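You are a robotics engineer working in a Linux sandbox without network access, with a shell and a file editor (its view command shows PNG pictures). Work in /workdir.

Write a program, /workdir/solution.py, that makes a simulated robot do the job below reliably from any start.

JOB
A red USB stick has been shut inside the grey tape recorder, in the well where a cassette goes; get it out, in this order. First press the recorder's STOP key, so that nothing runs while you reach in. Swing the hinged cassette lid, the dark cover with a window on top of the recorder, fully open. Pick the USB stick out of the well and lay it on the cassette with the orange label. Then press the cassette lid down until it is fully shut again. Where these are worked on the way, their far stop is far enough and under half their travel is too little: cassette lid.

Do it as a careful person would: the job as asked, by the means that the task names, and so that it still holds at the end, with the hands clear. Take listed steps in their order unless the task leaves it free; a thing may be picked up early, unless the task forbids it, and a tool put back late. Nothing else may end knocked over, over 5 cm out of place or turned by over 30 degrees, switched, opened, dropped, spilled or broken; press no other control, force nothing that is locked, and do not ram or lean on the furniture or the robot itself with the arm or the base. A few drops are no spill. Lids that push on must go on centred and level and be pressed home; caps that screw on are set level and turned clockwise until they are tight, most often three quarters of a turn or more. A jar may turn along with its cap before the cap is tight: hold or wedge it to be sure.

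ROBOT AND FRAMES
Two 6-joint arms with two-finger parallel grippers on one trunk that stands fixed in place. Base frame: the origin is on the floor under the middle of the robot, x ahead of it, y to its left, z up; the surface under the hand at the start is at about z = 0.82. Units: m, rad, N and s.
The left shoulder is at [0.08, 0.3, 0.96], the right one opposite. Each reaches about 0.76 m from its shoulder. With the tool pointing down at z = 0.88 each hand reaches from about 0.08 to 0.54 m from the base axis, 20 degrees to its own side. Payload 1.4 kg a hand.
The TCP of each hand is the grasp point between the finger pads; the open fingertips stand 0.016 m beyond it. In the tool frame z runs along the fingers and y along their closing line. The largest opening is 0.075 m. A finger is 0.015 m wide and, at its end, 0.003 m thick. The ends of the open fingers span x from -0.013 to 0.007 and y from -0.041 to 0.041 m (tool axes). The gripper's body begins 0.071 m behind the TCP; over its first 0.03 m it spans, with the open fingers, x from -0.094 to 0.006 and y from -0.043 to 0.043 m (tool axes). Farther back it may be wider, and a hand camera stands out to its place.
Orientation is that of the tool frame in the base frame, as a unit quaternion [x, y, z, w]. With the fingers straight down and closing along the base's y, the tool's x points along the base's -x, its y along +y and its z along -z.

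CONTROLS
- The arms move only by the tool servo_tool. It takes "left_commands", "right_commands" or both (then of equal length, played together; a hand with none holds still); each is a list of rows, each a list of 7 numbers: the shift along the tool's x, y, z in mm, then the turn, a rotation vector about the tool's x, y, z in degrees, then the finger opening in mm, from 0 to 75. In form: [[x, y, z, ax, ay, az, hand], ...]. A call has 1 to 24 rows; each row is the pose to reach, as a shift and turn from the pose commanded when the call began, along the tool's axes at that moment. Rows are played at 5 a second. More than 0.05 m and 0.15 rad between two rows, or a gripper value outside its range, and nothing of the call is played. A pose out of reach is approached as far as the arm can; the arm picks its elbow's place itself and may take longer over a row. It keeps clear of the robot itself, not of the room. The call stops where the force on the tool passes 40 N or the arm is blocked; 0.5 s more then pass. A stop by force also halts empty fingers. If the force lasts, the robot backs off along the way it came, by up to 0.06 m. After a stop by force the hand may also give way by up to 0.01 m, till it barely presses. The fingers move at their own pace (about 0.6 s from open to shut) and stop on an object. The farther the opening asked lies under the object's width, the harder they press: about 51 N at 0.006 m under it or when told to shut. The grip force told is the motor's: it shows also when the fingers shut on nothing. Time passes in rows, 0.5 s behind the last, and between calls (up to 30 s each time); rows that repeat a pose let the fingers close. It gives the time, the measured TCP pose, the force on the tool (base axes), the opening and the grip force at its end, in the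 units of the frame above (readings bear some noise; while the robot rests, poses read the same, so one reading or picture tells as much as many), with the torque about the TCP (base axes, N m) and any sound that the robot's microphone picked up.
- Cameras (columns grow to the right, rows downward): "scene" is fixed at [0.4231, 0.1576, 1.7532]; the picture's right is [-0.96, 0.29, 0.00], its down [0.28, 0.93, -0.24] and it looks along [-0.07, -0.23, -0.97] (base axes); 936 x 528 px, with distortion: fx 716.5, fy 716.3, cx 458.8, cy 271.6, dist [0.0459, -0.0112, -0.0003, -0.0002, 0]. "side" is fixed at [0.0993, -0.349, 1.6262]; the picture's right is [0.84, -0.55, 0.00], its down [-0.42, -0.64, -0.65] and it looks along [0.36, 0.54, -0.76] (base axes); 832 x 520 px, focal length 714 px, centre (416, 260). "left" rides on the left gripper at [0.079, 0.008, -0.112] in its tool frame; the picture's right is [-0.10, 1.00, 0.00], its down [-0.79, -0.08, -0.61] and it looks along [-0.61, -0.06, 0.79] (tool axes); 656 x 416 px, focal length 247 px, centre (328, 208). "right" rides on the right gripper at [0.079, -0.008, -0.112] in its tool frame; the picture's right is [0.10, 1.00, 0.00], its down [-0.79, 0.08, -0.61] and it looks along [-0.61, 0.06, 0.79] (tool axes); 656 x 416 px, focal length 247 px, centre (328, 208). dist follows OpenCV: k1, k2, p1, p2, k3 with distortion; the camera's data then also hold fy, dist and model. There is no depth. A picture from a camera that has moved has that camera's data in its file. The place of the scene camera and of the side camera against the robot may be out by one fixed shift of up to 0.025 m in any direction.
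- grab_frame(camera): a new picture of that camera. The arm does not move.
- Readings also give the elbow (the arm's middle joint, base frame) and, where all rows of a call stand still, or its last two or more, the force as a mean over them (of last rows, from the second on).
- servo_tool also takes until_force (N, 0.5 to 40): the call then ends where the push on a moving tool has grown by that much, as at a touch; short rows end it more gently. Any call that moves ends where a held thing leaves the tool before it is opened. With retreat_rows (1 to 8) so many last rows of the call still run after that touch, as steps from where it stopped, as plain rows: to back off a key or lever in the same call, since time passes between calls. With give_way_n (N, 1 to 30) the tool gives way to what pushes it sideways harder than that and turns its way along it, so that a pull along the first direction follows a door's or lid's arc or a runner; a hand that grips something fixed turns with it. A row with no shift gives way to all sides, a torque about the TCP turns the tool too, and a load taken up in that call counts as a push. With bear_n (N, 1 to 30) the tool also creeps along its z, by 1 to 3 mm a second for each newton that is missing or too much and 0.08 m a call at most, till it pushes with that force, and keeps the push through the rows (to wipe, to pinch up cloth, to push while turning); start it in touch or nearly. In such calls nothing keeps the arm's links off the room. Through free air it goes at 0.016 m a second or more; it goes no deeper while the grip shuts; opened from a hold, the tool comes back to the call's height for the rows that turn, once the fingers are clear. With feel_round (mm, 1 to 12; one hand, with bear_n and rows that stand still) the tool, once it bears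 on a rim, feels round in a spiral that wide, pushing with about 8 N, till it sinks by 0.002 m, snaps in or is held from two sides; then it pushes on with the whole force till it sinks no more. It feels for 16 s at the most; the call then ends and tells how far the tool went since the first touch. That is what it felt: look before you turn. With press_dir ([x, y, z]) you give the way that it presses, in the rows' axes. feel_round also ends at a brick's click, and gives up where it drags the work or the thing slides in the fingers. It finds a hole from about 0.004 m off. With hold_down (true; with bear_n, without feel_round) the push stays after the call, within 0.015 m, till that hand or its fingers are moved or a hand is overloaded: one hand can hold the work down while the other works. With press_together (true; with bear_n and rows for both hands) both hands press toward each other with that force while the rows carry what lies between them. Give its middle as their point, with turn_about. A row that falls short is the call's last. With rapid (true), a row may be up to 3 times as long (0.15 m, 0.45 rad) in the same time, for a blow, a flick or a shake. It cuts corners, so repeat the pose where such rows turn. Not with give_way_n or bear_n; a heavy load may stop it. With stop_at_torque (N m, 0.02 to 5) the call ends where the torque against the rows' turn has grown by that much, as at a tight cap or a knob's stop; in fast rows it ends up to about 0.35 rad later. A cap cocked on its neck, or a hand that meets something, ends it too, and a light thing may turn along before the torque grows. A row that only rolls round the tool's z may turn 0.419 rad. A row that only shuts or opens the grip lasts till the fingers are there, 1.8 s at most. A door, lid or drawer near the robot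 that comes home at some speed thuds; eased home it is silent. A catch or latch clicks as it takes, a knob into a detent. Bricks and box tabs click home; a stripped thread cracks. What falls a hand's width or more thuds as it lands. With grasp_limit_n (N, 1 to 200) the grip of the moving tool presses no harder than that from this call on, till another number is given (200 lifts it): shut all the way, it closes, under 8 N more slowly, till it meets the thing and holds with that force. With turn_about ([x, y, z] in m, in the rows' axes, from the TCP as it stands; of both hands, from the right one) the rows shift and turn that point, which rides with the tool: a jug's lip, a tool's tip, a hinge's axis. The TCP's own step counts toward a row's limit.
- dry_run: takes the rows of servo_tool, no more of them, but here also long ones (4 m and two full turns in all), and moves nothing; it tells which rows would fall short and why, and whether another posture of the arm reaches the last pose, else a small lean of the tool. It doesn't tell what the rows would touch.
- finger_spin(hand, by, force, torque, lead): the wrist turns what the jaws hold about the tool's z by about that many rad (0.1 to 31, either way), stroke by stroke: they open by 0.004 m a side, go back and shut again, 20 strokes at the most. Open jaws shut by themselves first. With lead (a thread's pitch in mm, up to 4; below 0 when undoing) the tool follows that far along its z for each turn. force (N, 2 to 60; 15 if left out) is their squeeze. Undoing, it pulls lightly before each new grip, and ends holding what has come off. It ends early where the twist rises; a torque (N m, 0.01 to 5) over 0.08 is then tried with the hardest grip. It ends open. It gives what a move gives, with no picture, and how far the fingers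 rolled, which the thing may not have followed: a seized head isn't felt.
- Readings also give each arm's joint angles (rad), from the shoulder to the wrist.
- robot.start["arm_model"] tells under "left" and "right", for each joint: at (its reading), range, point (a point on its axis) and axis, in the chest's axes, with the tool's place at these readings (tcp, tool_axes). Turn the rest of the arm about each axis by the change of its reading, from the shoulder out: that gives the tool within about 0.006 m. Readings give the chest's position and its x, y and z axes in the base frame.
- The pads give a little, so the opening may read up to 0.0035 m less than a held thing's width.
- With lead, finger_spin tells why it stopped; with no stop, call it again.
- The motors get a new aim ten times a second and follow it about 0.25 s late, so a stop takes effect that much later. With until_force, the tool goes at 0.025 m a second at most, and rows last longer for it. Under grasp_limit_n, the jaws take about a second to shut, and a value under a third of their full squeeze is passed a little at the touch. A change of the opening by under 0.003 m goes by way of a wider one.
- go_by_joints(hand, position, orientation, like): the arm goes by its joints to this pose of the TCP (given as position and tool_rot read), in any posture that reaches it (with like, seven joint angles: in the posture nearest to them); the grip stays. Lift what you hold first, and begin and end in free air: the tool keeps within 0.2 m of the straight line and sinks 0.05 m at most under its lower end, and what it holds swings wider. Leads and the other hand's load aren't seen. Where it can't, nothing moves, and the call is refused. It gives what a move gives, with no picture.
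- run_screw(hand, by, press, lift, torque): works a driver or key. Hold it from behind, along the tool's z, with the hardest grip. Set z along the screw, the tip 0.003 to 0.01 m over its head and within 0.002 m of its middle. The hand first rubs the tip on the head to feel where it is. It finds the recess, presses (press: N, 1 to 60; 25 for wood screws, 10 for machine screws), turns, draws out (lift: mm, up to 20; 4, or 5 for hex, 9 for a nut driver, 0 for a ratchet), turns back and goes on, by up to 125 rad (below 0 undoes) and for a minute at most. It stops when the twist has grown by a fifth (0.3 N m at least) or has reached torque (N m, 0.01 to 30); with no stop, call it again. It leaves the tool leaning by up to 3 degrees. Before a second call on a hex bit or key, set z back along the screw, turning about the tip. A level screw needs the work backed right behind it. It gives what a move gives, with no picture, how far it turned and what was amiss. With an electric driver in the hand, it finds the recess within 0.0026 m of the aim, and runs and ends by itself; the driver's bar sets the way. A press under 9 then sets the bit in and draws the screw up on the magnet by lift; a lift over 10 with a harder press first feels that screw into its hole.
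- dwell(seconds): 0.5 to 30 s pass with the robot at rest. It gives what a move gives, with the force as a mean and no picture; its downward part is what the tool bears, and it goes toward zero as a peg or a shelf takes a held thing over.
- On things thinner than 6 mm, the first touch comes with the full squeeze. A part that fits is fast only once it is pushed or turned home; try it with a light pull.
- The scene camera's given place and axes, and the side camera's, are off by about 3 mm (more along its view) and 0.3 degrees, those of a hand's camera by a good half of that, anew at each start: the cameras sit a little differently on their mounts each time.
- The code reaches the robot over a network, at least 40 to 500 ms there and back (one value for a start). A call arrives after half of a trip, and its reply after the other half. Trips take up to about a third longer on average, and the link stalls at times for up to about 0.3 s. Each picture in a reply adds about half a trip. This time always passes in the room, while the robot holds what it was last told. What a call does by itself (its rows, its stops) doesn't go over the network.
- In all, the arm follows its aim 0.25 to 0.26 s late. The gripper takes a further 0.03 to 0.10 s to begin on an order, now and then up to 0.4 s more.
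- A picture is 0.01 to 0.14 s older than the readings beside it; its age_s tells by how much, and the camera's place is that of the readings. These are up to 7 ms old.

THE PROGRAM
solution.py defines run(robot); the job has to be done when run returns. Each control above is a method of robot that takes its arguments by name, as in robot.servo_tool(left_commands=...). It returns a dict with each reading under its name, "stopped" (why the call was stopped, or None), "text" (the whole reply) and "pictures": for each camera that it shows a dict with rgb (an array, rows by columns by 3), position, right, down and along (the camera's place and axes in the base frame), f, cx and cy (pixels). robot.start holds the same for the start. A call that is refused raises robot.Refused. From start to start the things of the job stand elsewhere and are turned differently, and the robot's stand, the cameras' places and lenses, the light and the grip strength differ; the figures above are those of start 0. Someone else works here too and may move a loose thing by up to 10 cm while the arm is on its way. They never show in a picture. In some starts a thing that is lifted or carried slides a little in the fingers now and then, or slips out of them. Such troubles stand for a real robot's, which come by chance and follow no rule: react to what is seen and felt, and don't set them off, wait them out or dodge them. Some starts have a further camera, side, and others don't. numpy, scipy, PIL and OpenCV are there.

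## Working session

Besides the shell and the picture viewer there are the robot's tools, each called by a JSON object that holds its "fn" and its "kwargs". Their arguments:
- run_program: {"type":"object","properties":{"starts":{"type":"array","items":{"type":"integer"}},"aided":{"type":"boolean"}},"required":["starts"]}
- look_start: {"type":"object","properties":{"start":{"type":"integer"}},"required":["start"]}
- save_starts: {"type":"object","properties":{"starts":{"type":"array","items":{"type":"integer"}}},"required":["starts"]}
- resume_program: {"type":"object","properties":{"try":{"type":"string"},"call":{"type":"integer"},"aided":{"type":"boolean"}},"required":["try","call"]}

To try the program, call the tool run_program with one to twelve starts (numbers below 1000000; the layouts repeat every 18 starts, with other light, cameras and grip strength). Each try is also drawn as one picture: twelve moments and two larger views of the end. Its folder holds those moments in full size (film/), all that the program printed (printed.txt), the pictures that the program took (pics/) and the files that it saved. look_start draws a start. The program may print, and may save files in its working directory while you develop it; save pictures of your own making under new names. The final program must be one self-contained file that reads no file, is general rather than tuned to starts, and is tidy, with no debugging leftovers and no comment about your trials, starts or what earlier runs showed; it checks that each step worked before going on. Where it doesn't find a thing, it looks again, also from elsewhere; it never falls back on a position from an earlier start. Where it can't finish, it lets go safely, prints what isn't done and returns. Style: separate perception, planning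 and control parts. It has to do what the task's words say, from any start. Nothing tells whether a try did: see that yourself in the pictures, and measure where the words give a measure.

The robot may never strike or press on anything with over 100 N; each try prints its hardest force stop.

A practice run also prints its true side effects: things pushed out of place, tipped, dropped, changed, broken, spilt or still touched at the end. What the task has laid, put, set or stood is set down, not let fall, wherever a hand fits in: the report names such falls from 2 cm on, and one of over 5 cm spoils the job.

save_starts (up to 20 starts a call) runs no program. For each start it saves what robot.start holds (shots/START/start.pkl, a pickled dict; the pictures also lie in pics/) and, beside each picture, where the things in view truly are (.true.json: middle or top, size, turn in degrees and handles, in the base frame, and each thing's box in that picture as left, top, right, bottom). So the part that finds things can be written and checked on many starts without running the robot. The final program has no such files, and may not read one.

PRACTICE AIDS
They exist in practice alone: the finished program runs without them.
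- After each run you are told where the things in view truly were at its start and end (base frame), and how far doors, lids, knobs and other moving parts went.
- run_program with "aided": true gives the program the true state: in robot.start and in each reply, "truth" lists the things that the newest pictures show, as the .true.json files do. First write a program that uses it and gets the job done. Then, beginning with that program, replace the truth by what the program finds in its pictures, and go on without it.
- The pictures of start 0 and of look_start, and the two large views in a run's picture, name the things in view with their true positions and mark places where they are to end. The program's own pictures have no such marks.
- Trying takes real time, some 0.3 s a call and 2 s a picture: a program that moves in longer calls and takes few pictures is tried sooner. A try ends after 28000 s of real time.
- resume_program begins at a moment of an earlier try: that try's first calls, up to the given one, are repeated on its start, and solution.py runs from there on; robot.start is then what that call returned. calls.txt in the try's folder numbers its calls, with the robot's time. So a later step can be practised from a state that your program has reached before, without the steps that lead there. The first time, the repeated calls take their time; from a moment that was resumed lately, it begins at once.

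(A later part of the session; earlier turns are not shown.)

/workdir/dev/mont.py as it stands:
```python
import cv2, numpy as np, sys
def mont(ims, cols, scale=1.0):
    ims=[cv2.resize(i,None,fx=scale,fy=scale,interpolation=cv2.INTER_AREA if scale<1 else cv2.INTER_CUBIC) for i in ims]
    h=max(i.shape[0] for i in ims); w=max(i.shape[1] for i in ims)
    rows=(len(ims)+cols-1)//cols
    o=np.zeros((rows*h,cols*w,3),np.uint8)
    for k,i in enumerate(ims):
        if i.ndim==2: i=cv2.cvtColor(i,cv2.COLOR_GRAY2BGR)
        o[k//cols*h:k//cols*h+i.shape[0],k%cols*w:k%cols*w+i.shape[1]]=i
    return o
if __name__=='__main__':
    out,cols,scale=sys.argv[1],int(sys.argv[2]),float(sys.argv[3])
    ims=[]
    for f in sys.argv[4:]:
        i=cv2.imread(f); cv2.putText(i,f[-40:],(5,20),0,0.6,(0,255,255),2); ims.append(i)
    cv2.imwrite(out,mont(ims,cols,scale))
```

View /workdir/dev/m1.png

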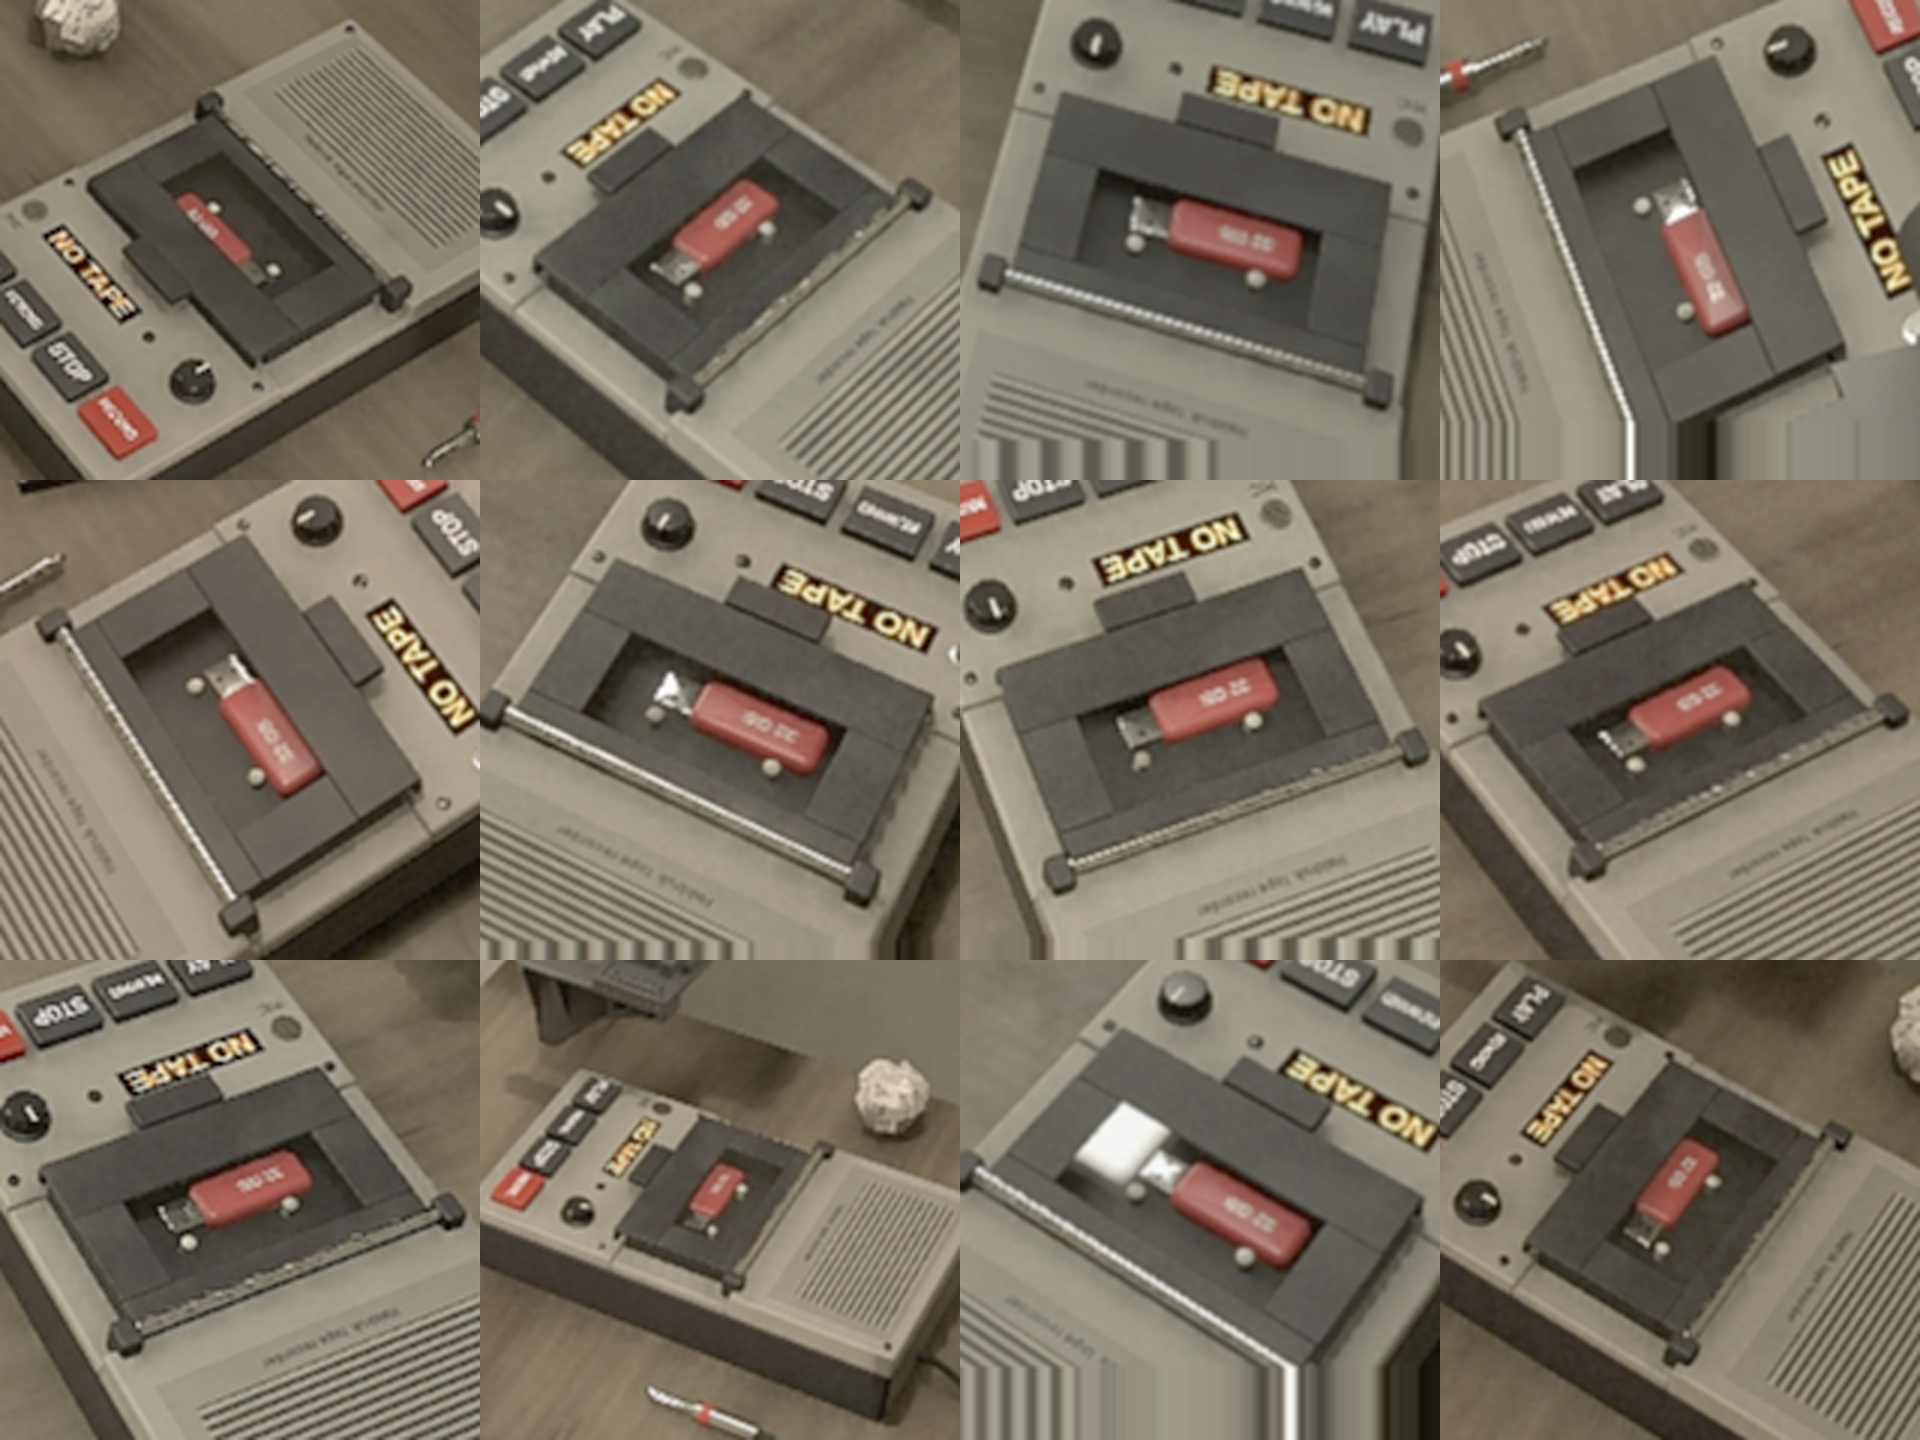

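```bash
cd /workdir; cat > dev/kin.py <<'E'
import numpy as np, pickle
from scipy.spatial.transform import Rotation as Rot
class Kin:
    def __init__(s,m,chest=(0,0,0.96)):
        s.at=np.array(m['at']); s.rng=np.array(m['range']); s.pt=np.array(m['point'])+chest; s.ax=np.array(m['axis'])
        s.tcp=np.array(m['tcp'])+chest; s.R=Rot.from_matrix(np.array(m['tool_axes']).T).as_matrix()
    def fk(s,q,full=False):
        R=np.eye(3); t=np.zeros(3); P=[];A=[]
        for i in range(7):
            P.append(R@s.pt[i]+t); A.append(R@s.ax[i])
            r=Rot.from_rotvec(s.ax[i]*(q[i]-s.at[i])).as_matrix()
            t=t+R@(s.pt[i]-r@s.pt[i]); R=R@r
        p=R@s.tcp+t
        if full: return p,R@s.R,np.array(P),np.array(A)
        return p,R@s.R
    def ik(s,p,R,q=None):
        q=s.at.copy() if q is None else np.array(q)
        for it in range(100):
            pp,RR,P,A=s.fk(q,True)
            e=np.r_[p-pp,0.2*Rot.from_matrix(R@RR.T).as_rotvec()]
            if np.linalg.norm(e)<1e-5: break
            J=np.r_[np.cross(A,pp-P).T,0.2*A.T]
            dq=J.T@np.linalg.solve(J@J.T+1e-4*np.eye(6),e)
            q=np.clip(q+dq*min(1,0.3/np.abs(dq).max()),s.rng[:,0],s.rng[:,1])
        return q,np.linalg.norm(e)
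DOWN=np.diag([-1.,1,-1])
def ori(tilt,az=0,roll=0):
    return Rot.from_euler('z',az,degrees=True).as_matrix()@Rot.from_euler('y',-tilt,degrees=True).as_matrix()@Rot.from_euler('z',roll,degrees=True).as_matrix()@DOWN
if __name__=='__main__':
    np.set_printoptions(precision=2,suppress=True,linewidth=200)
    d=pickle.load(open('shots/0/start.pkl','rb'))
    for hand in ['left','right']:
        k=Kin(d['arm_model'][hand])
        for name,p in [('stick',[.541,.085,.875]),('stick2',[.541,.185,.875]),('lidtop',[.6,.08,.975]),('cas16',[.566,-.106,.85]),('cas17',[.48,-.206,.85]),('cas1',[.3,-.158,.85])]:
            for roll in [0,90,-90]:
                out=[]
                for tilt in [0,10,20,30,40,50,60]:
                    az=0
                    if name.startswith('cas'): az=np.degrees(np.arctan2(p[1]-k.pt[0][1],p[0]-0.06))
                    q,e=k.ik(np.array(p),ori(tilt,az,roll)); out.append(round(e*1000))
                print(hand,name,roll,out)
E
python3 dev/kin.py
```

```text
left stick 0 [36, 13, 0, 0, 0, 0, 0]
left stick 90 [4, 0, 0, 0, 0, 0, 0]
left stick -90 [27, 0, 0, 0, 0, 0, 0]
left stick2 0 [33, 0, 0, 0, 0, 0, 0]
left stick2 90 [0, 0, 0, 0, 0, 0, 0]
left stick2 -90 [0, 0, 0, 0, 0, 0, 0]
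left lidtop 0 [97, 79, 52, 23, 0, 0, 0]
left lidtop 90 [66, 36, 10, 0, 0, 0, 0]
left lidtop -90 [79, 58, 35, 7, 0, 0, 0]
left cas16 0 [114, 94, 63, 33, 1, 0, 0]
left cas16 90 [96, 65, 34, 2, 0, 0, 0]
left cas16 -90 [96, 63, 34, 2, 0, 0, 0]
left cas17 0 [134, 103, 71, 40, 9, 0, 0]
left cas17 90 [91, 71, 40, 10, 0, 0, 0]
left cas17 -90 [102, 71, 41, 10, 0, 0, 0]
left cas1 0 [28, 0, 0, 0, 0, 0, 0]
left cas1 90 [0, 0, 0, 0, 0, 0, 0]
left cas1 -90 [0, 0, 0, 0, 0, 0, 0]
right stick 0 [92, 76, 51, 28, 2, 0, 0]
right stick 90 [95, 72, 49, 28, 6, 0, 0]
right stick -90 [63, 45, 33, 30, 25, 13, 0]
right stick2 0 [145, 123, 101, 80, 58, 37, 17]
right stick2 90 [145, 124, 104, 85, 66, 49, 34]
right stick2 -90 [122, 102, 84, 66, 51, 38, 18]
right lidtop 0 [158, 132, 104, 72, 53, 28, 2]
right lidtop 90 [150, 123, 91, 74, 50, 28, 6]
right lidtop -90 [105, 86, 66, 40, 14, 0, 0]
right cas16 0 [48, 19, 0, 0, 0, 0, 0]
right cas16 90 [19, 0, 0, 0, 0, 0, 0]
right cas16 -90 [17, 0, 0, 0, 0, 0, 0]
right cas17 0 [0, 0, 0, 0, 0, 0, 0]
right cas17 90 [0, 0, 0, 0, 0, 0, 0]
right cas17 -90 [0, 0, 0, 0, 0, 0, 0]
right cas1 0 [0, 0, 0, 0, 0, 0, 0]
right cas1 90 [0, 0, 0, 0, 0, 0, 49]
right cas1 -90 [0, 0, 0, 0, 0, 0, 49]
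```

```bash
cd /workdir; cat > dev/base.py <<'E'
import numpy as np, pickle
from scipy.spatial.transform import Rotation as Rot
np.set_printoptions(precision=4,suppress=True,linewidth=200)
DOWN=np.diag([-1.,1,-1])
def ori(tilt,az=0,roll=0):
    return Rot.from_euler('z',az,degrees=True).as_matrix()@Rot.from_euler('y',-tilt,degrees=True).as_matrix()@Rot.from_euler('z',roll,degrees=True).as_matrix()@DOWN
class Arm:
    def __init__(s,robot,hand):
        s.robot=robot; s.h=hand; s.read(robot.start); s.cp=s.p.copy(); s.cR=s.R.copy(); s.g=75
    def read(s,r):
        s.r=r; s.p=np.array(r[s.h+'_position']); s.R=Rot.from_quat(r[s.h+'_tool_rot']).as_matrix(); s.f=np.array(r[s.h+'_ft_force'])
    def go(s,p,R=None,g=None,step=0.03,**kw):
        R=s.cR if R is None else R; g=s.g if g is None else g
        d=s.cR.T@(np.array(p)-s.cp); w=Rot.from_matrix(s.cR.T@R).as_rotvec()
        n=int(max(1,np.ceil(np.linalg.norm(d)/step),np.ceil(np.linalg.norm(w)/0.12)))
        if n>24:
            s.go((s.cp+p)/2,s.cR@Rot.from_rotvec(w/2).as_matrix(),g,step,**kw); return s.go(p,R,g,step,**kw)
        rows=[[*(d*1000*k/n),*np.degrees(w*k/n),g] for k in range(1,n+1)]
        r=s.robot.servo_tool(**{s.h+'_commands':np.array(rows).tolist()},**kw)
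        s.cp=np.array(p,float); s.cR=R; s.g=g; s.read(r)
        print(s.h,'cmd',s.cp,'err',(s.p-s.cp)*1000,np.degrees(Rot.from_matrix(s.R@R.T).as_rotvec()),'f',s.f,r['stopped'],list(r['pictures']),r['clock'])
        return r
E
cat dev/base.py > solution.py; cat >> solution.py <<'E'
def run(robot):
    T={t['name']:t for t in robot.start['truth']} if isinstance(robot.start['truth'],list) else None
    if T is None: print(robot.start['truth']); return
    c=np.array(T['tape recorder']['centre']); c[2]=0.865
    L=Arm(robot,'left'); R=Arm(robot,'right')
    r=L.go(L.p+[0,0,0.1]); print(r['text']); print([k for k in r])
    r=robot.grab_frame(camera='left'); print(r['text']); print([k for k in r])
    for d,t in [((-0.05,0,0.1),0),((-0.1,0,0.04),0),((-0.05,0,0.04),0),((-0.05,0,0.04),20),((-0.07,0,0.04),45),((-0.08,0,0.04),60)]:
        L.go(c+d,ori(t),g=40)
        robot.grab_frame(camera='left')
    L.go(c+(-0.08,0,0.04),ori(45),g=0)
    R.go(R.p+[0,0,0.1])
    R.go(c+(-0.08,-0.14,0.03),ori(30,80),g=75)
    robot.grab_frame(camera='right')
    R.go(c+(-0.06,-0.11,-0.01),ori(40,85),g=75)
    robot.grab_frame(camera='right')
    robot.grab_frame(camera='left')
    robot.grab_frame(camera='side')
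    robot.grab_frame(camera='scene')
E
```

```text
(no output)
```

{"fn": "run_program", "kwargs": {"starts": [1], "aided": true}}

```text
start 1: the program ran to its end; ended at 20 s after 23 calls; force stops 0; side effects: none; picture: runs/002_start1/film.png
truly, at the start (base frame, m): tape stop key middle [0.393, 0.063, 0.868], slid to -0.0 (shut 0.0, open 0.002); cassette lid middle [0.491, 0.08, 0.873], turned to -0.0 degrees (shut 0.0, open 105.0); usb stick middle [0.491, 0.085, 0.862], turned -89.0 degrees; orange cassette middle [0.3, -0.158, 0.825], turned -112.0 degrees; crumpled lyric sheet middle [0.54, 0.255, 0.841], turned -90.0 degrees; tape play key middle [0.393, 0.131, 0.868], slid to -0.0 (shut 0.0, open 0.002); green-tipped rechargeable cell middle [0.554, -0.342, 0.827], turned -82.0 degrees; green-tipped rechargeable cell middle [0.563, -0.382, 0.827], turned -102.0 degrees; tape rewind key middle [0.393, 0.097, 0.868], slid to -0.0 (shut 0.0, open 0.002); headphone plug middle [0.55, -0.468, 0.826], turned -90.0 degrees; tape recorder middle [0.5, 0.08, 0.849], turned -90.0 degrees; yellow lead plug middle [0.568, -0.12, 0.826], turned -90.0 degrees; metronome start key middle [0.66, -0.279, 0.847], slid to -0.0 (shut 0.0, open 0.002); guitar pick middle [0.628, -0.416, 0.821], turned -60.0 degrees; tempo knob middle [0.664, -0.316, 0.853], turned to 68.0 degrees (shut 0.0, open 270.0); tape record key middle [0.393, 0.029, 0.868], slid to -0.0 (shut 0.0, open 0.002)
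truly, at the end (base frame, m): tape stop key middle [0.393, 0.063, 0.868], slid to -0.0 (shut 0.0, open 0.002); cassette lid middle [0.491, 0.08, 0.873], turned to -0.0 degrees (shut 0.0, open 105.0); usb stick middle [0.491, 0.085, 0.862], turned -89.0 degrees; orange cassette middle [0.3, -0.158, 0.825], turned -112.0 degrees; tape play key middle [0.393, 0.131, 0.868], slid to -0.0 (shut 0.0, open 0.002); tape volume knob middle [0.432, 0.028, 0.871], turned to 135.0 degrees (shut 0.0, open 270.0); tape rewind key middle [0.393, 0.097, 0.868], slid to -0.0 (shut 0.0, open 0.002); tape record key middle [0.393, 0.029, 0.868], slid to -0.0 (shut 0.0, open 0.002); red lead plug middle [0.558, -0.04, 0.826], turned -90.0 degrees; tape recorder middle [0.5, 0.08, 0.849], turned -90.0 degrees; yellow lead plug middle [0.568, -0.12, 0.826], turned -90.0 degrees; crumpled lyric sheet middle [0.54, 0.255, 0.841], turned -90.0 degrees; patch lead middle [0.696, -0.084, 0.823]; metronome start key middle [0.66, -0.279, 0.847], slid to -0.0 (shut 0.0, open 0.002); green-tipped rechargeable cell middle [0.554, -0.342, 0.827], turned -82.0 degrees; crumpled lyric sheet middle [0.72, 0.26, 0.841], turned -20.0 degrees
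truly, parts that move: tape stop key slides from 0 (shut) to 2 (open) mm: -0 at the start, -0 to -0 on the way, -0 at the end; cassette lid turns from 0 (shut) to 105 (open) degrees: -0 at the start, -0 to -0 on the way, -0 at the end; tape play key slides from 0 (shut) to 2 (open) mm: -0 at the start, -0 to -0 on the way, -0 at the end; tape rewind key slides from 0 (shut) to 2 (open) mm: -0 at the start, -0 to -0 on the way, -0 at the end; metronome start key slides from 0 (shut) to 2 (open) mm: -0 at the start, -0 to -0 on the way, -0 at the end; tempo knob turns from 0 (shut) to 270 (open) degrees: 68 at the start, 68 to 68 on the way, 68 at the end; tape record key slides from 0 (shut) to 2 (open) mm: -0 at the start, -0 to -0 on the way, -0 at the end; tape volume knob turns from 0 (shut) to 270 (open) degrees: 135 at the start, 135 to 135 on the way, 135 at the end
left cmd [0.3989 0.3009 0.9853] err [-0.7  0.3 -3.8] [ 0.1146  0.5729 -0.0018] f [-2.9 -0.2 -1.8] None [] 1.4
clock: 1.4
left_position: [0.3982, 0.3012, 0.9815]
left_tool_rot: [0.0, 1.0, -0.003, -0.001]
left_ft_force: [-2.9, -0.2, -1.8]
left_moment: [0.01, -0.03, -0.02]
left_opening: 0.0751
left_grip_force: 0.0
left_joint angles: [-0.005, 0.436, 0.0, 1.286, 1.422, 1.564, -0.005]
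left_elbow: [0.191, 0.3009, 1.199]
right_position: [0.398, -0.2993, 0.8842]
right_tool_rot: [-0.005, 1.0, -0.002, 0.002]
right_ft_force: [-0.2, -0.3, 1.2]
right_moment: [-0.02, 0.02, 0.03]
right_opening: 0.0751
right_grip_force: 0.1
right_joint angles: [0.005, 0.468, 0.0, 1.628, 1.042, 1.576, -0.005]
right_elbow: [0.199, -0.299, 1.196]
left joints allow a turn about the tool's z of: [2.094, -2.094]
chest position: [0.0001, -0.0002, 0.9601]
chest axes: [[1.0, 0.0, 0.0], [0.0, 1.0, 0.0], [0.0, 0.0, 1.0]]
['stopped', 'text', 'clock', 'left_position', 'left_tool_rot', 'left_ft_force', 'left_moment', 'left_opening', 'left_grip_force', 'left_joint angles', 'left_elbow', 'right_position', 'right_tool_rot', 'right_ft_force', 'right_moment', 'right_opening', 'right_grip_force', 'right_joint angles', 'right_elbow', "left joints allow a turn about the tool's z of", 'chest position', 'chest axes', 'truth', 'pictures']
taken
['stopped', 'text', 'taken', 'truth', 'pictures']
left cmd [0.45  0.08  0.965] err [-11.5  68.3   6.9] [-1.4894 -2.5205 -0.2291] f [-7.2  3.2 -4.1] None [] 3.6
left cmd [0.4   0.08  0.905] err [-16.3  72.5   2.4] [-0.573   0.2292 -0.1146] f [ 8.  -2.4  0.3] None [] 5.2
left cmd [0.45  0.08  0.905] err [-20.1  68.9   7.1] [-0.6875 -0.6875  0.    ] f [-9.7  3.3 -1.2] None [] 6.5
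left cmd [0.45  0.08  0.905] err [-17.8  72.    2.2] [-0.2986  0.5481 -0.2853] f [ 1.1 -0.5 -0.7] None [] 8.0
left cmd [0.43  0.08  0.905] err [-17.2  72.4   2.7] [-0.5989  0.3332  0.2481] f [ 3.3 -0.5 -0.3] None [] 9.8
left cmd [0.42  0.08  0.905] err [-16.5  71.8   2.5] [-0.3703  0.4108  0.1831] f [ 0.6  0.7 -0.3] None [] 11.3
left cmd [0.42  0.08  0.905] err [-18.5  71.2   5. ] [ 0.2374 -0.6451 -0.2737] f [-6.7  2.2 -1.1] None [] 12.9
right cmd [ 0.3979 -0.2995  0.9842] err [ 0.5  0.8 -5.9] [-0.1183  0.6872  0.113 ] f [-1.6  0.3 -0.8] None [] 14.4
right cmd [ 0.42  -0.06   0.895] err [-0.4 -2.1  3.7] [-0.1012  0.1108 -0.7291] f [-1.1 -2.2  0.5] None [] 17.7
right cmd [ 0.44  -0.03   0.855] err [-1.3  1.8  5. ] [-0.3001 -0.3872 -0.0616] f [-6.7 -1.   1.6] None [] 19.0
```

```bash
cd /workdir; ls runs/002_start1 runs/002_start1/*/; cat runs/002_start1/calls.txt | cut -c1-250 | head; cat > dev/gm.py <<'E'
import sys,cv2,numpy as np
from mont import mont
out,cols,scale=sys.argv[1],int(sys.argv[2]),float(sys.argv[3])
ims=[]
for f in sys.argv[4:]:
    i=cv2.imread(f); i=(255*(i/255.)**0.65).astype(np.uint8); cv2.putText(i,f[-32:],(5,15),0,0.5,(0,255,255),1); ims.append(i)
cv2.imwrite(out,mont(ims,cols,scale))
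E
python3 dev/gm.py dev/m1.png 3 1 runs/002_start1/pics/*_left.png runs/002_start1/pics/*_right.png
```

```text
runs/002_start1:
calls.txt
film
film.png
pics
printed.txt
solution.py

runs/002_start1/film/:
00_0s.png
01_0s.png
02_5s.png
03_5s.png
04_11s.png
05_11s.png
06_18s.png
07_18s.png
08_20s.png
09_20s.png
10_20s.png
11_20s.png

runs/002_start1/pics/:
000_left.json
000_left.png
000_right.json
000_right.png
000_scene.json
000_scene.png
000_side.json
000_side.png
002_left.json
002_left.png
004_left.json
004_left.png
007_left.json
007_left.png
009_left.json
009_left.png
011_left.json
011_left.png
013_left.json
013_left.png
016_left.json
016_left.png
021_right.json
021_right.png
023_right.json
023_right.png
024_left.json
024_left.png
025_side.json
025_side.png
026_scene.json
026_scene.png
1 1.4 s servo_tool
2 1.6 s grab_frame
3 3.6 s servo_tool
4 3.8 s grab_frame
5 5.2 s servo_tool
6 5.3 s grab_frame
7 6.5 s servo_tool
8 6.7 s grab_frame
9 8.0 s servo_tool
10 8.2 s grab_frame
```

View /workdir/dev/m1.png

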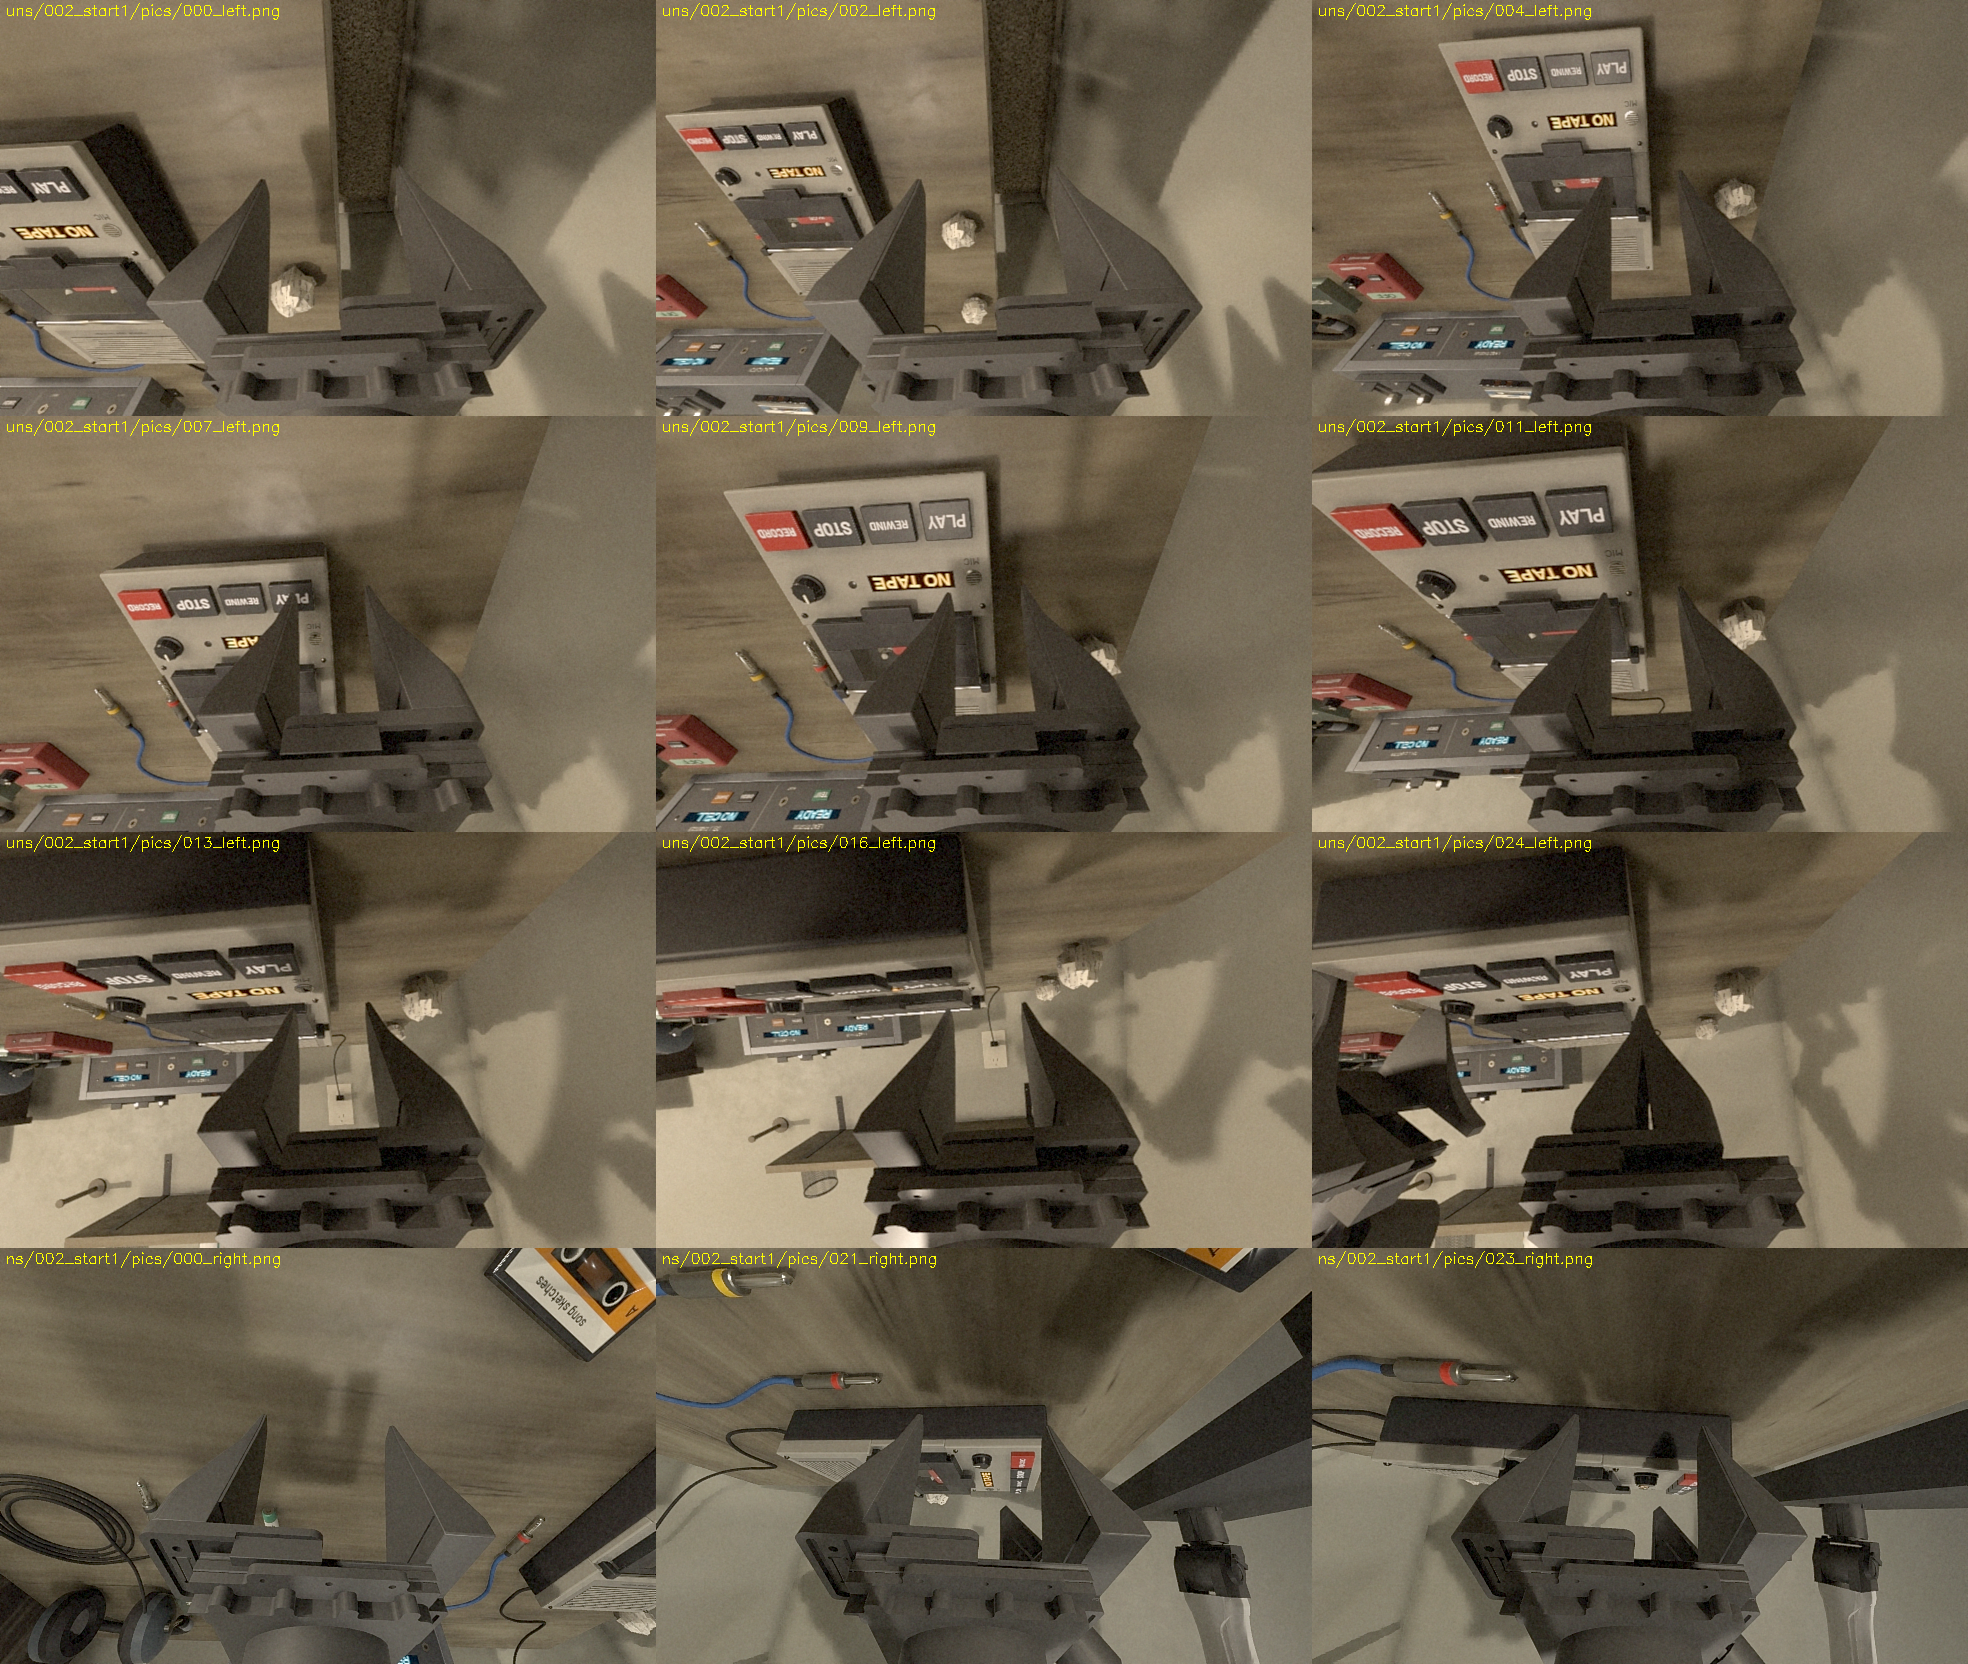

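```bash
cd /workdir; cat > dev/t1.py <<'E'
from kin import *
import cv2
from mont import mont
np.set_printoptions(precision=4,suppress=True,linewidth=200)
d=pickle.load(open('shots/1/start.pkl','rb'))
k=Kin(d['arm_model']['left']); print(k.ik(np.array([.45,.08,.965]),ori(0)))
ims=[]
for s in range(18):
    d=pickle.load(open(f'shots/{s}/start.pkl','rb'))
    R=Rot.from_quat(d['left_tool_rot']).as_matrix(); c=d['pictures']['left']; sc=d['pictures']['scene']
    print(s,R.T@(c['position']-d['left_position']),R.T@c['along'],c['f'],c['rgb'].shape,'dist' in c,'| scene',sc['position'],sc['f'],sc['rgb'].shape,sc.get('model'))
    im=c['rgb'][150:210,240:420,::-1]; ims.append((255*(im/255.)**0.6).astype(np.uint8))
cv2.imwrite('dev/m1.png',mont(ims,3,2.5))
E
python3 dev/t1.py
```

```text
(array([0.4687, 0.9475, 0.    , 0.478 , 1.5359, 1.5701, 0.4711]), np.float64(0.0918492220232467))
0 [ 0.0794  0.0087 -0.1126] [-0.6093 -0.0583  0.7908] 247.0 (416, 656, 3) False | scene [0.4231 0.1576 1.7532] 716.5 (528, 936, 3) radial
1 [ 0.0794  0.0067 -0.1126] [-0.6095 -0.0567  0.7908] 247.0 (416, 656, 3) False | scene [0.424  0.2327 1.7381] 716.5 (528, 936, 3) radial
2 [ 0.0779  0.0076 -0.1125] [-0.6102 -0.0572  0.7903] 247.0 (416, 656, 3) False | scene [ 0.0606 -0.013   1.7219] 716.5 (528, 936, 3) radial
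3 [ 0.0792  0.0067 -0.1128] [-0.6097 -0.0586  0.7904] 247.0 (416, 656, 3) False | scene [ 0.2362 -0.0201  1.7837] 603.3 (528, 936, 3) radial
4 [ 0.0797  0.0087 -0.1129] [-0.6079 -0.0617  0.7916] 247.0 (416, 656, 3) False | scene [ 0.275  -0.0287  1.7607] 705.2 (528, 936, 3) radial
5 [ 0.0776  0.007  -0.1127] [-0.6085 -0.0592  0.7912] 247.0 (416, 656, 3) False | scene [ 0.5302 -0.2447  1.7132] 677.9 (528, 936, 3) radial
6 [ 0.0788  0.0088 -0.1124] [-0.6092 -0.0572  0.791 ] 247.0 (416, 656, 3) False | scene [ 0.232  -0.0859  1.765 ] 515.0 (528, 936, 3) radial
7 [ 0.0792  0.0067 -0.1129] [-0.6093 -0.0574  0.7909] 247.0 (416, 656, 3) False | scene [ 0.2999 -0.0899  1.7744] 649.5 (528, 936, 3) radial
8 [ 0.0778  0.0083 -0.1128] [-0.6086 -0.059   0.7913] 247.0 (416, 656, 3) False | scene [ 0.2932 -0.1946  1.7379] 540.3 (528, 936, 3) radial
9 [ 0.0797  0.0092 -0.1126] [-0.6095 -0.06    0.7905] 247.0 (416, 656, 3) False | scene [ 0.2709 -0.1602  1.74  ] 536.6 (528, 936, 3) radial
10 [ 0.0789  0.0089 -0.1127] [-0.6073 -0.0607  0.7922] 247.0 (416, 656, 3) False | scene [0.0843 0.1418 1.7309] 716.5 (528, 936, 3) radial
11 [ 0.0795  0.0064 -0.1124] [-0.6102 -0.0602  0.7901] 247.0 (416, 656, 3) False | scene [0.3051 0.15   1.7595] 716.5 (528, 936, 3) radial
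12 [ 0.0798  0.0088 -0.1126] [-0.6083 -0.0589  0.7915] 247.0 (416, 656, 3) False | scene [ 0.1161 -0.1225  1.7104] 656.7 (528, 936, 3) radial
13 [ 0.0781  0.0082 -0.1127] [-0.6092 -0.0602  0.7908] 247.0 (416, 656, 3) False | scene [ 0.2443 -0.0547  1.7821] 508.4 (528, 936, 3) radial
14 [ 0.0779  0.0075 -0.1126] [-0.6092 -0.0598  0.7908] 247.0 (416, 656, 3) False | scene [0.2441 0.0283 1.7667] 691.1 (528, 936, 3) radial
15 [ 0.0784  0.0086 -0.1126] [-0.6088 -0.0585  0.7912] 247.0 (416, 656, 3) False | scene [ 0.1215 -0.0843  1.7569] 572.0 (528, 936, 3) radial
16 [ 0.0799  0.0076 -0.1129] [-0.6079 -0.0578  0.7919] 247.0 (416, 656, 3) False | scene [0.5043 0.2167 1.7335] 716.5 (528, 936, 3) radial
17 [ 0.0776  0.0076 -0.1126] [-0.6101 -0.0593  0.79  ] 247.0 (416, 656, 3) False | scene [0.2256 0.1238 1.7754] 716.5 (528, 936, 3) radial
```

View /workdir/dev/m1.png

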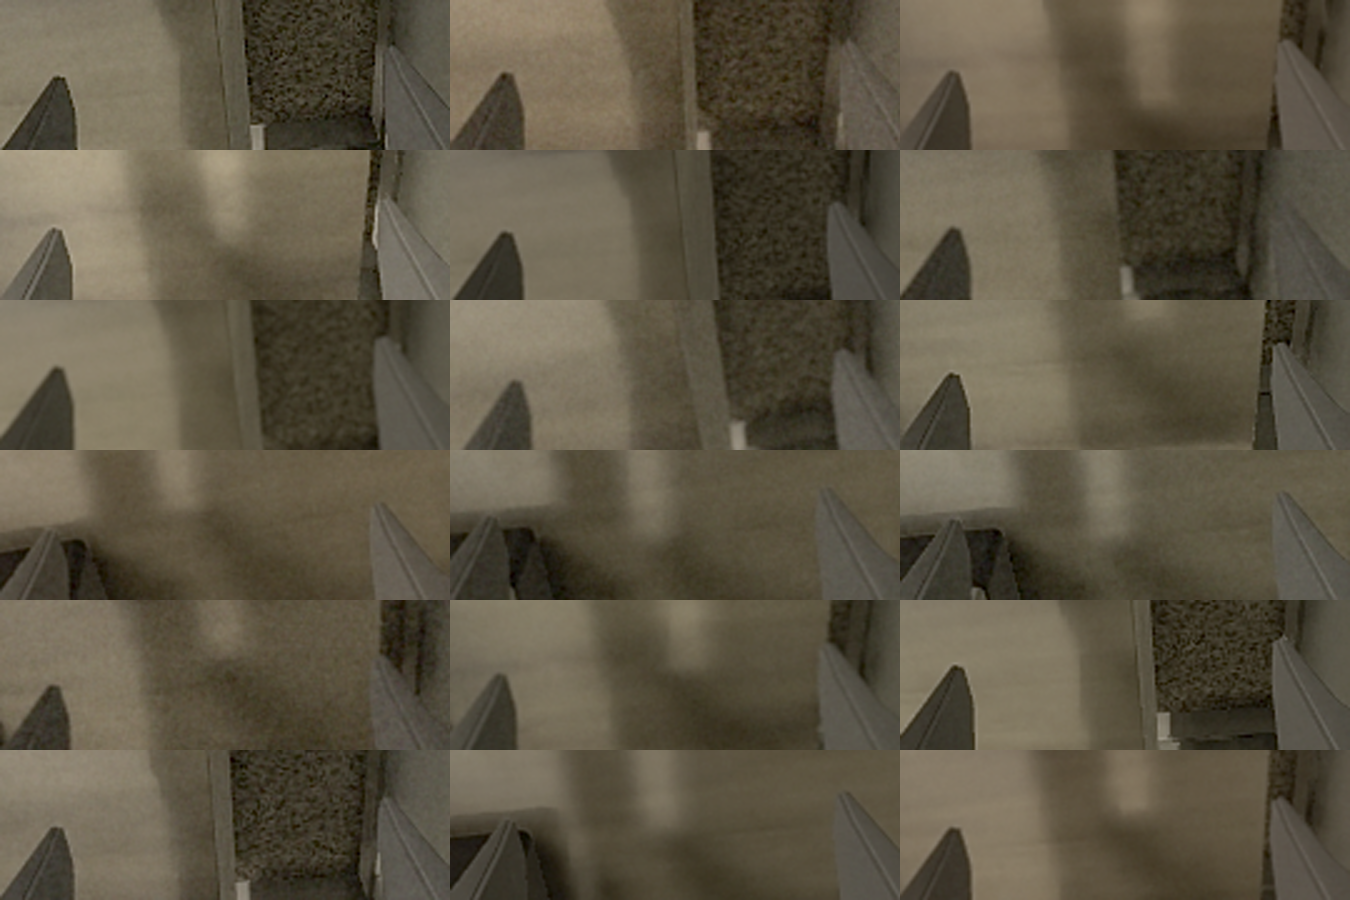

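View /workdir/runs/002_start1/film.png

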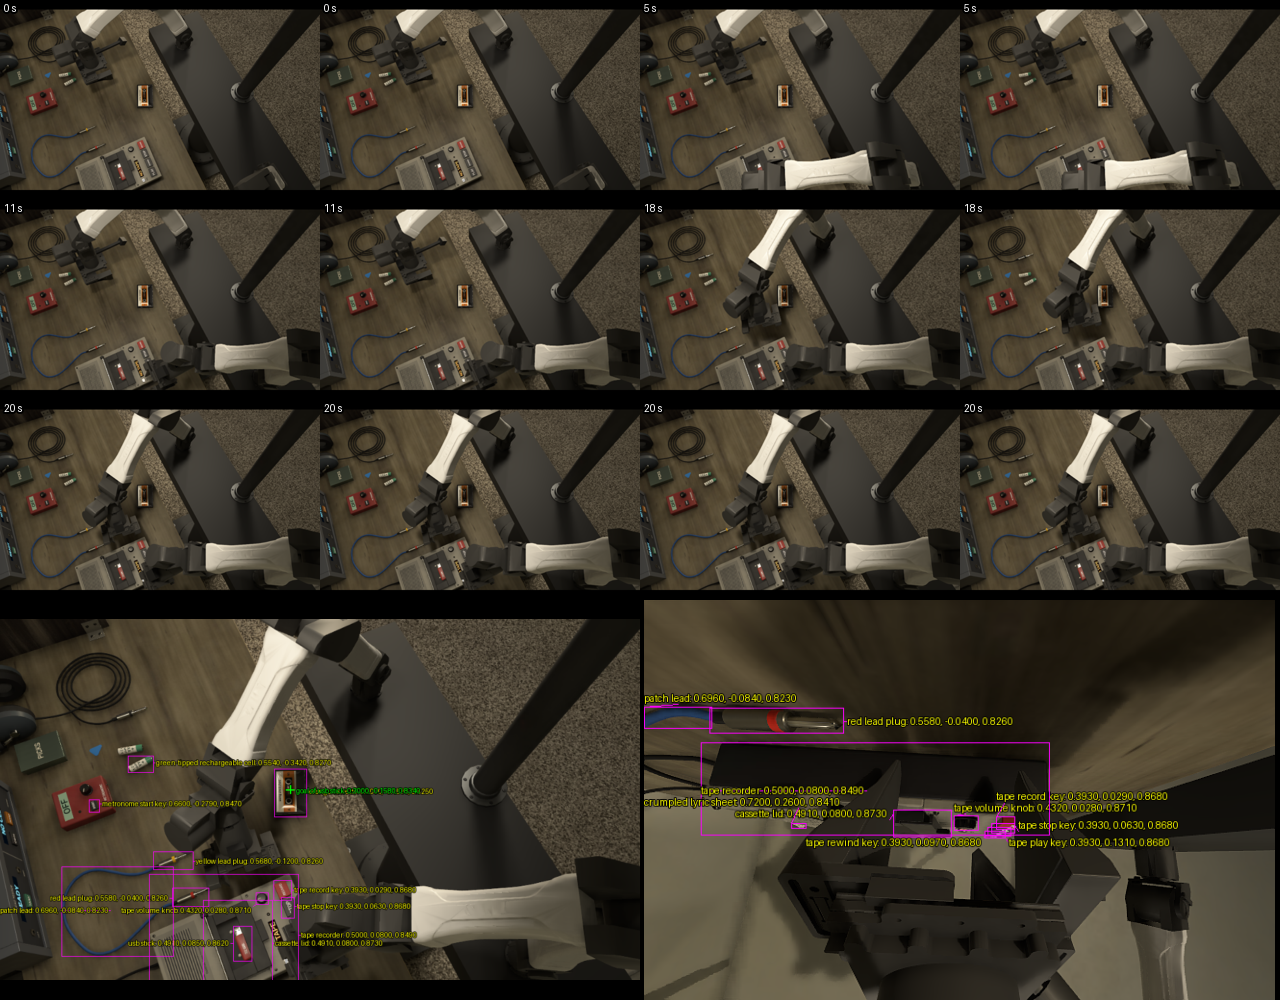

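```bash
cd /workdir; python3 - <<'E'
kin=open('dev/kin.py').read().split("if __name__")[0]
open('dev/base.py','w').write(kin+'''
np.set_printoptions(precision=4,suppress=True,linewidth=200)
LOG=[]
def save(): pickle.dump(LOG,open('log.pkl','wb'))
class Arm:
    def __init__(s,robot,hand):
        s.robot=robot; s.h=hand; s.read(robot.start); s.cp=s.p.copy(); s.cR=s.R.copy(); s.g=75
        s.k=Kin(robot.start['arm_model'][hand])
    def read(s,r):
        s.r=r; s.p=np.array(r[s.h+'_position']); s.R=Rot.from_quat(r[s.h+'_tool_rot']).as_matrix(); s.f=np.array(r[s.h+'_ft_force']); s.q=np.array(r[s.h+'_joint angles'])
    def go(s,p,R=None,g=None,step=0.03,show=True,hold=0,**kw):
        R=s.cR if R is None else R; g=s.g if g is None else g; p=np.array(p,float)
        q,e=s.k.ik(p,R,s.q)
        if e>1e-3: print('UNREACH',p,e); return
        d=s.cR.T@(p-s.cp); w=Rot.from_matrix(s.cR.T@R).as_rotvec()
        n=int(max(1,np.ceil(np.linalg.norm(d)/step),np.ceil(np.linalg.norm(w)/0.12)))
        if n>20:
            s.go((s.cp+p)/2,s.cR@Rot.from_rotvec(w/2).as_matrix(),g,step,**kw); return s.go(p,R,g,step,**kw)
        rows=[[*(d*1000*k/n),*np.degrees(w*k/n),g] for k in range(1,n+1)]; rows+=rows[-1:]*hold
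        r=s.robot.servo_tool(**{s.h+'_commands':np.array(rows).tolist()},**kw)
        s.cp=p; s.cR=R; s.g=g; s.read(r)
        LOG.append(dict(kind='go',hand=s.h,cp=p,cR=R,cq=q,r={k:v for k,v in r.items() if k not in('pictures',)}))
        extra=[l for l in r['text'].split('\\n') if not l.startswith(('left','right','chest','clock'))]
        if show or extra: print(s.h[0],s.cp,'err',np.round((s.p-s.cp)*1000,1),np.round(np.degrees(Rot.from_matrix(s.R@R.T).as_rotvec()),1),'f',s.f,r['stopped'] or '',extra or '')
        return r
    def pic(s,cam=None):
        r=s.robot.grab_frame(camera=cam or s.h); c=r['pictures'][cam or s.h]
        LOG.append(dict(kind='pic',hand=s.h,cam=cam or s.h,p=s.p,R=s.R,q=s.q,g=s.r[s.h+'_opening'],c=c,truth=r.get('truth')))
        return c
''')
E
cat dev/base.py > solution.py; cat >> solution.py <<'E'
def run(robot):
    T={t['name']:t for t in robot.start['truth']}
    c=np.array(T['tape recorder']['centre']); c[2]=0.865
    L=Arm(robot,'left')
    L.go(L.p+[-0.03,0,0.07],g=0)
    for d,t,az,roll in [((-0.1,0,0.09),15,0,0),((-0.05,0,0.08),15,0,0),((0.0,0,0.08),20,0,0),((0.06,0,0.06),30,0,0),((-0.01,0,0.05),15,0,0),((-0.01,0,0.06),10,0,45),((-0.01,0.03,0.05),5,0,90),((-0.01,0.0,0.05),20,-90,180),((-0.01,0,0.06),10,0,45),((-0.01,0,0.06),15,0,0),((-0.01,0,0.06),15,0,-45),((-0.01,-0.02,0.05),10,-45,-45),((-0.07,0,0.06),15,0,0),((-0.07,0,0.035),30,0,0),((-0.07,0,0.03),45,0,0),((-0.107,-0.017,0.05),10,0,0)]:
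        L.go(c+d,ori(t,az,roll),hold=2); L.pic()
    p0=L.cp.copy()
    for ax in range(3):
        for k in [2,4,6,8,10,8,6,4,2,0,-2,-4,-6,-8,-6,-4,-2,0]:
            L.go(p0+np.eye(3)[ax]*k/1000,show=False)
    L.pic()
    for k in range(14):
        L.go(p0-[0,0,0.012+0.003*k],hold=2)
    L.pic()
    L.go(p0); L.pic()
    save()
E
```

```text
(no output)
```

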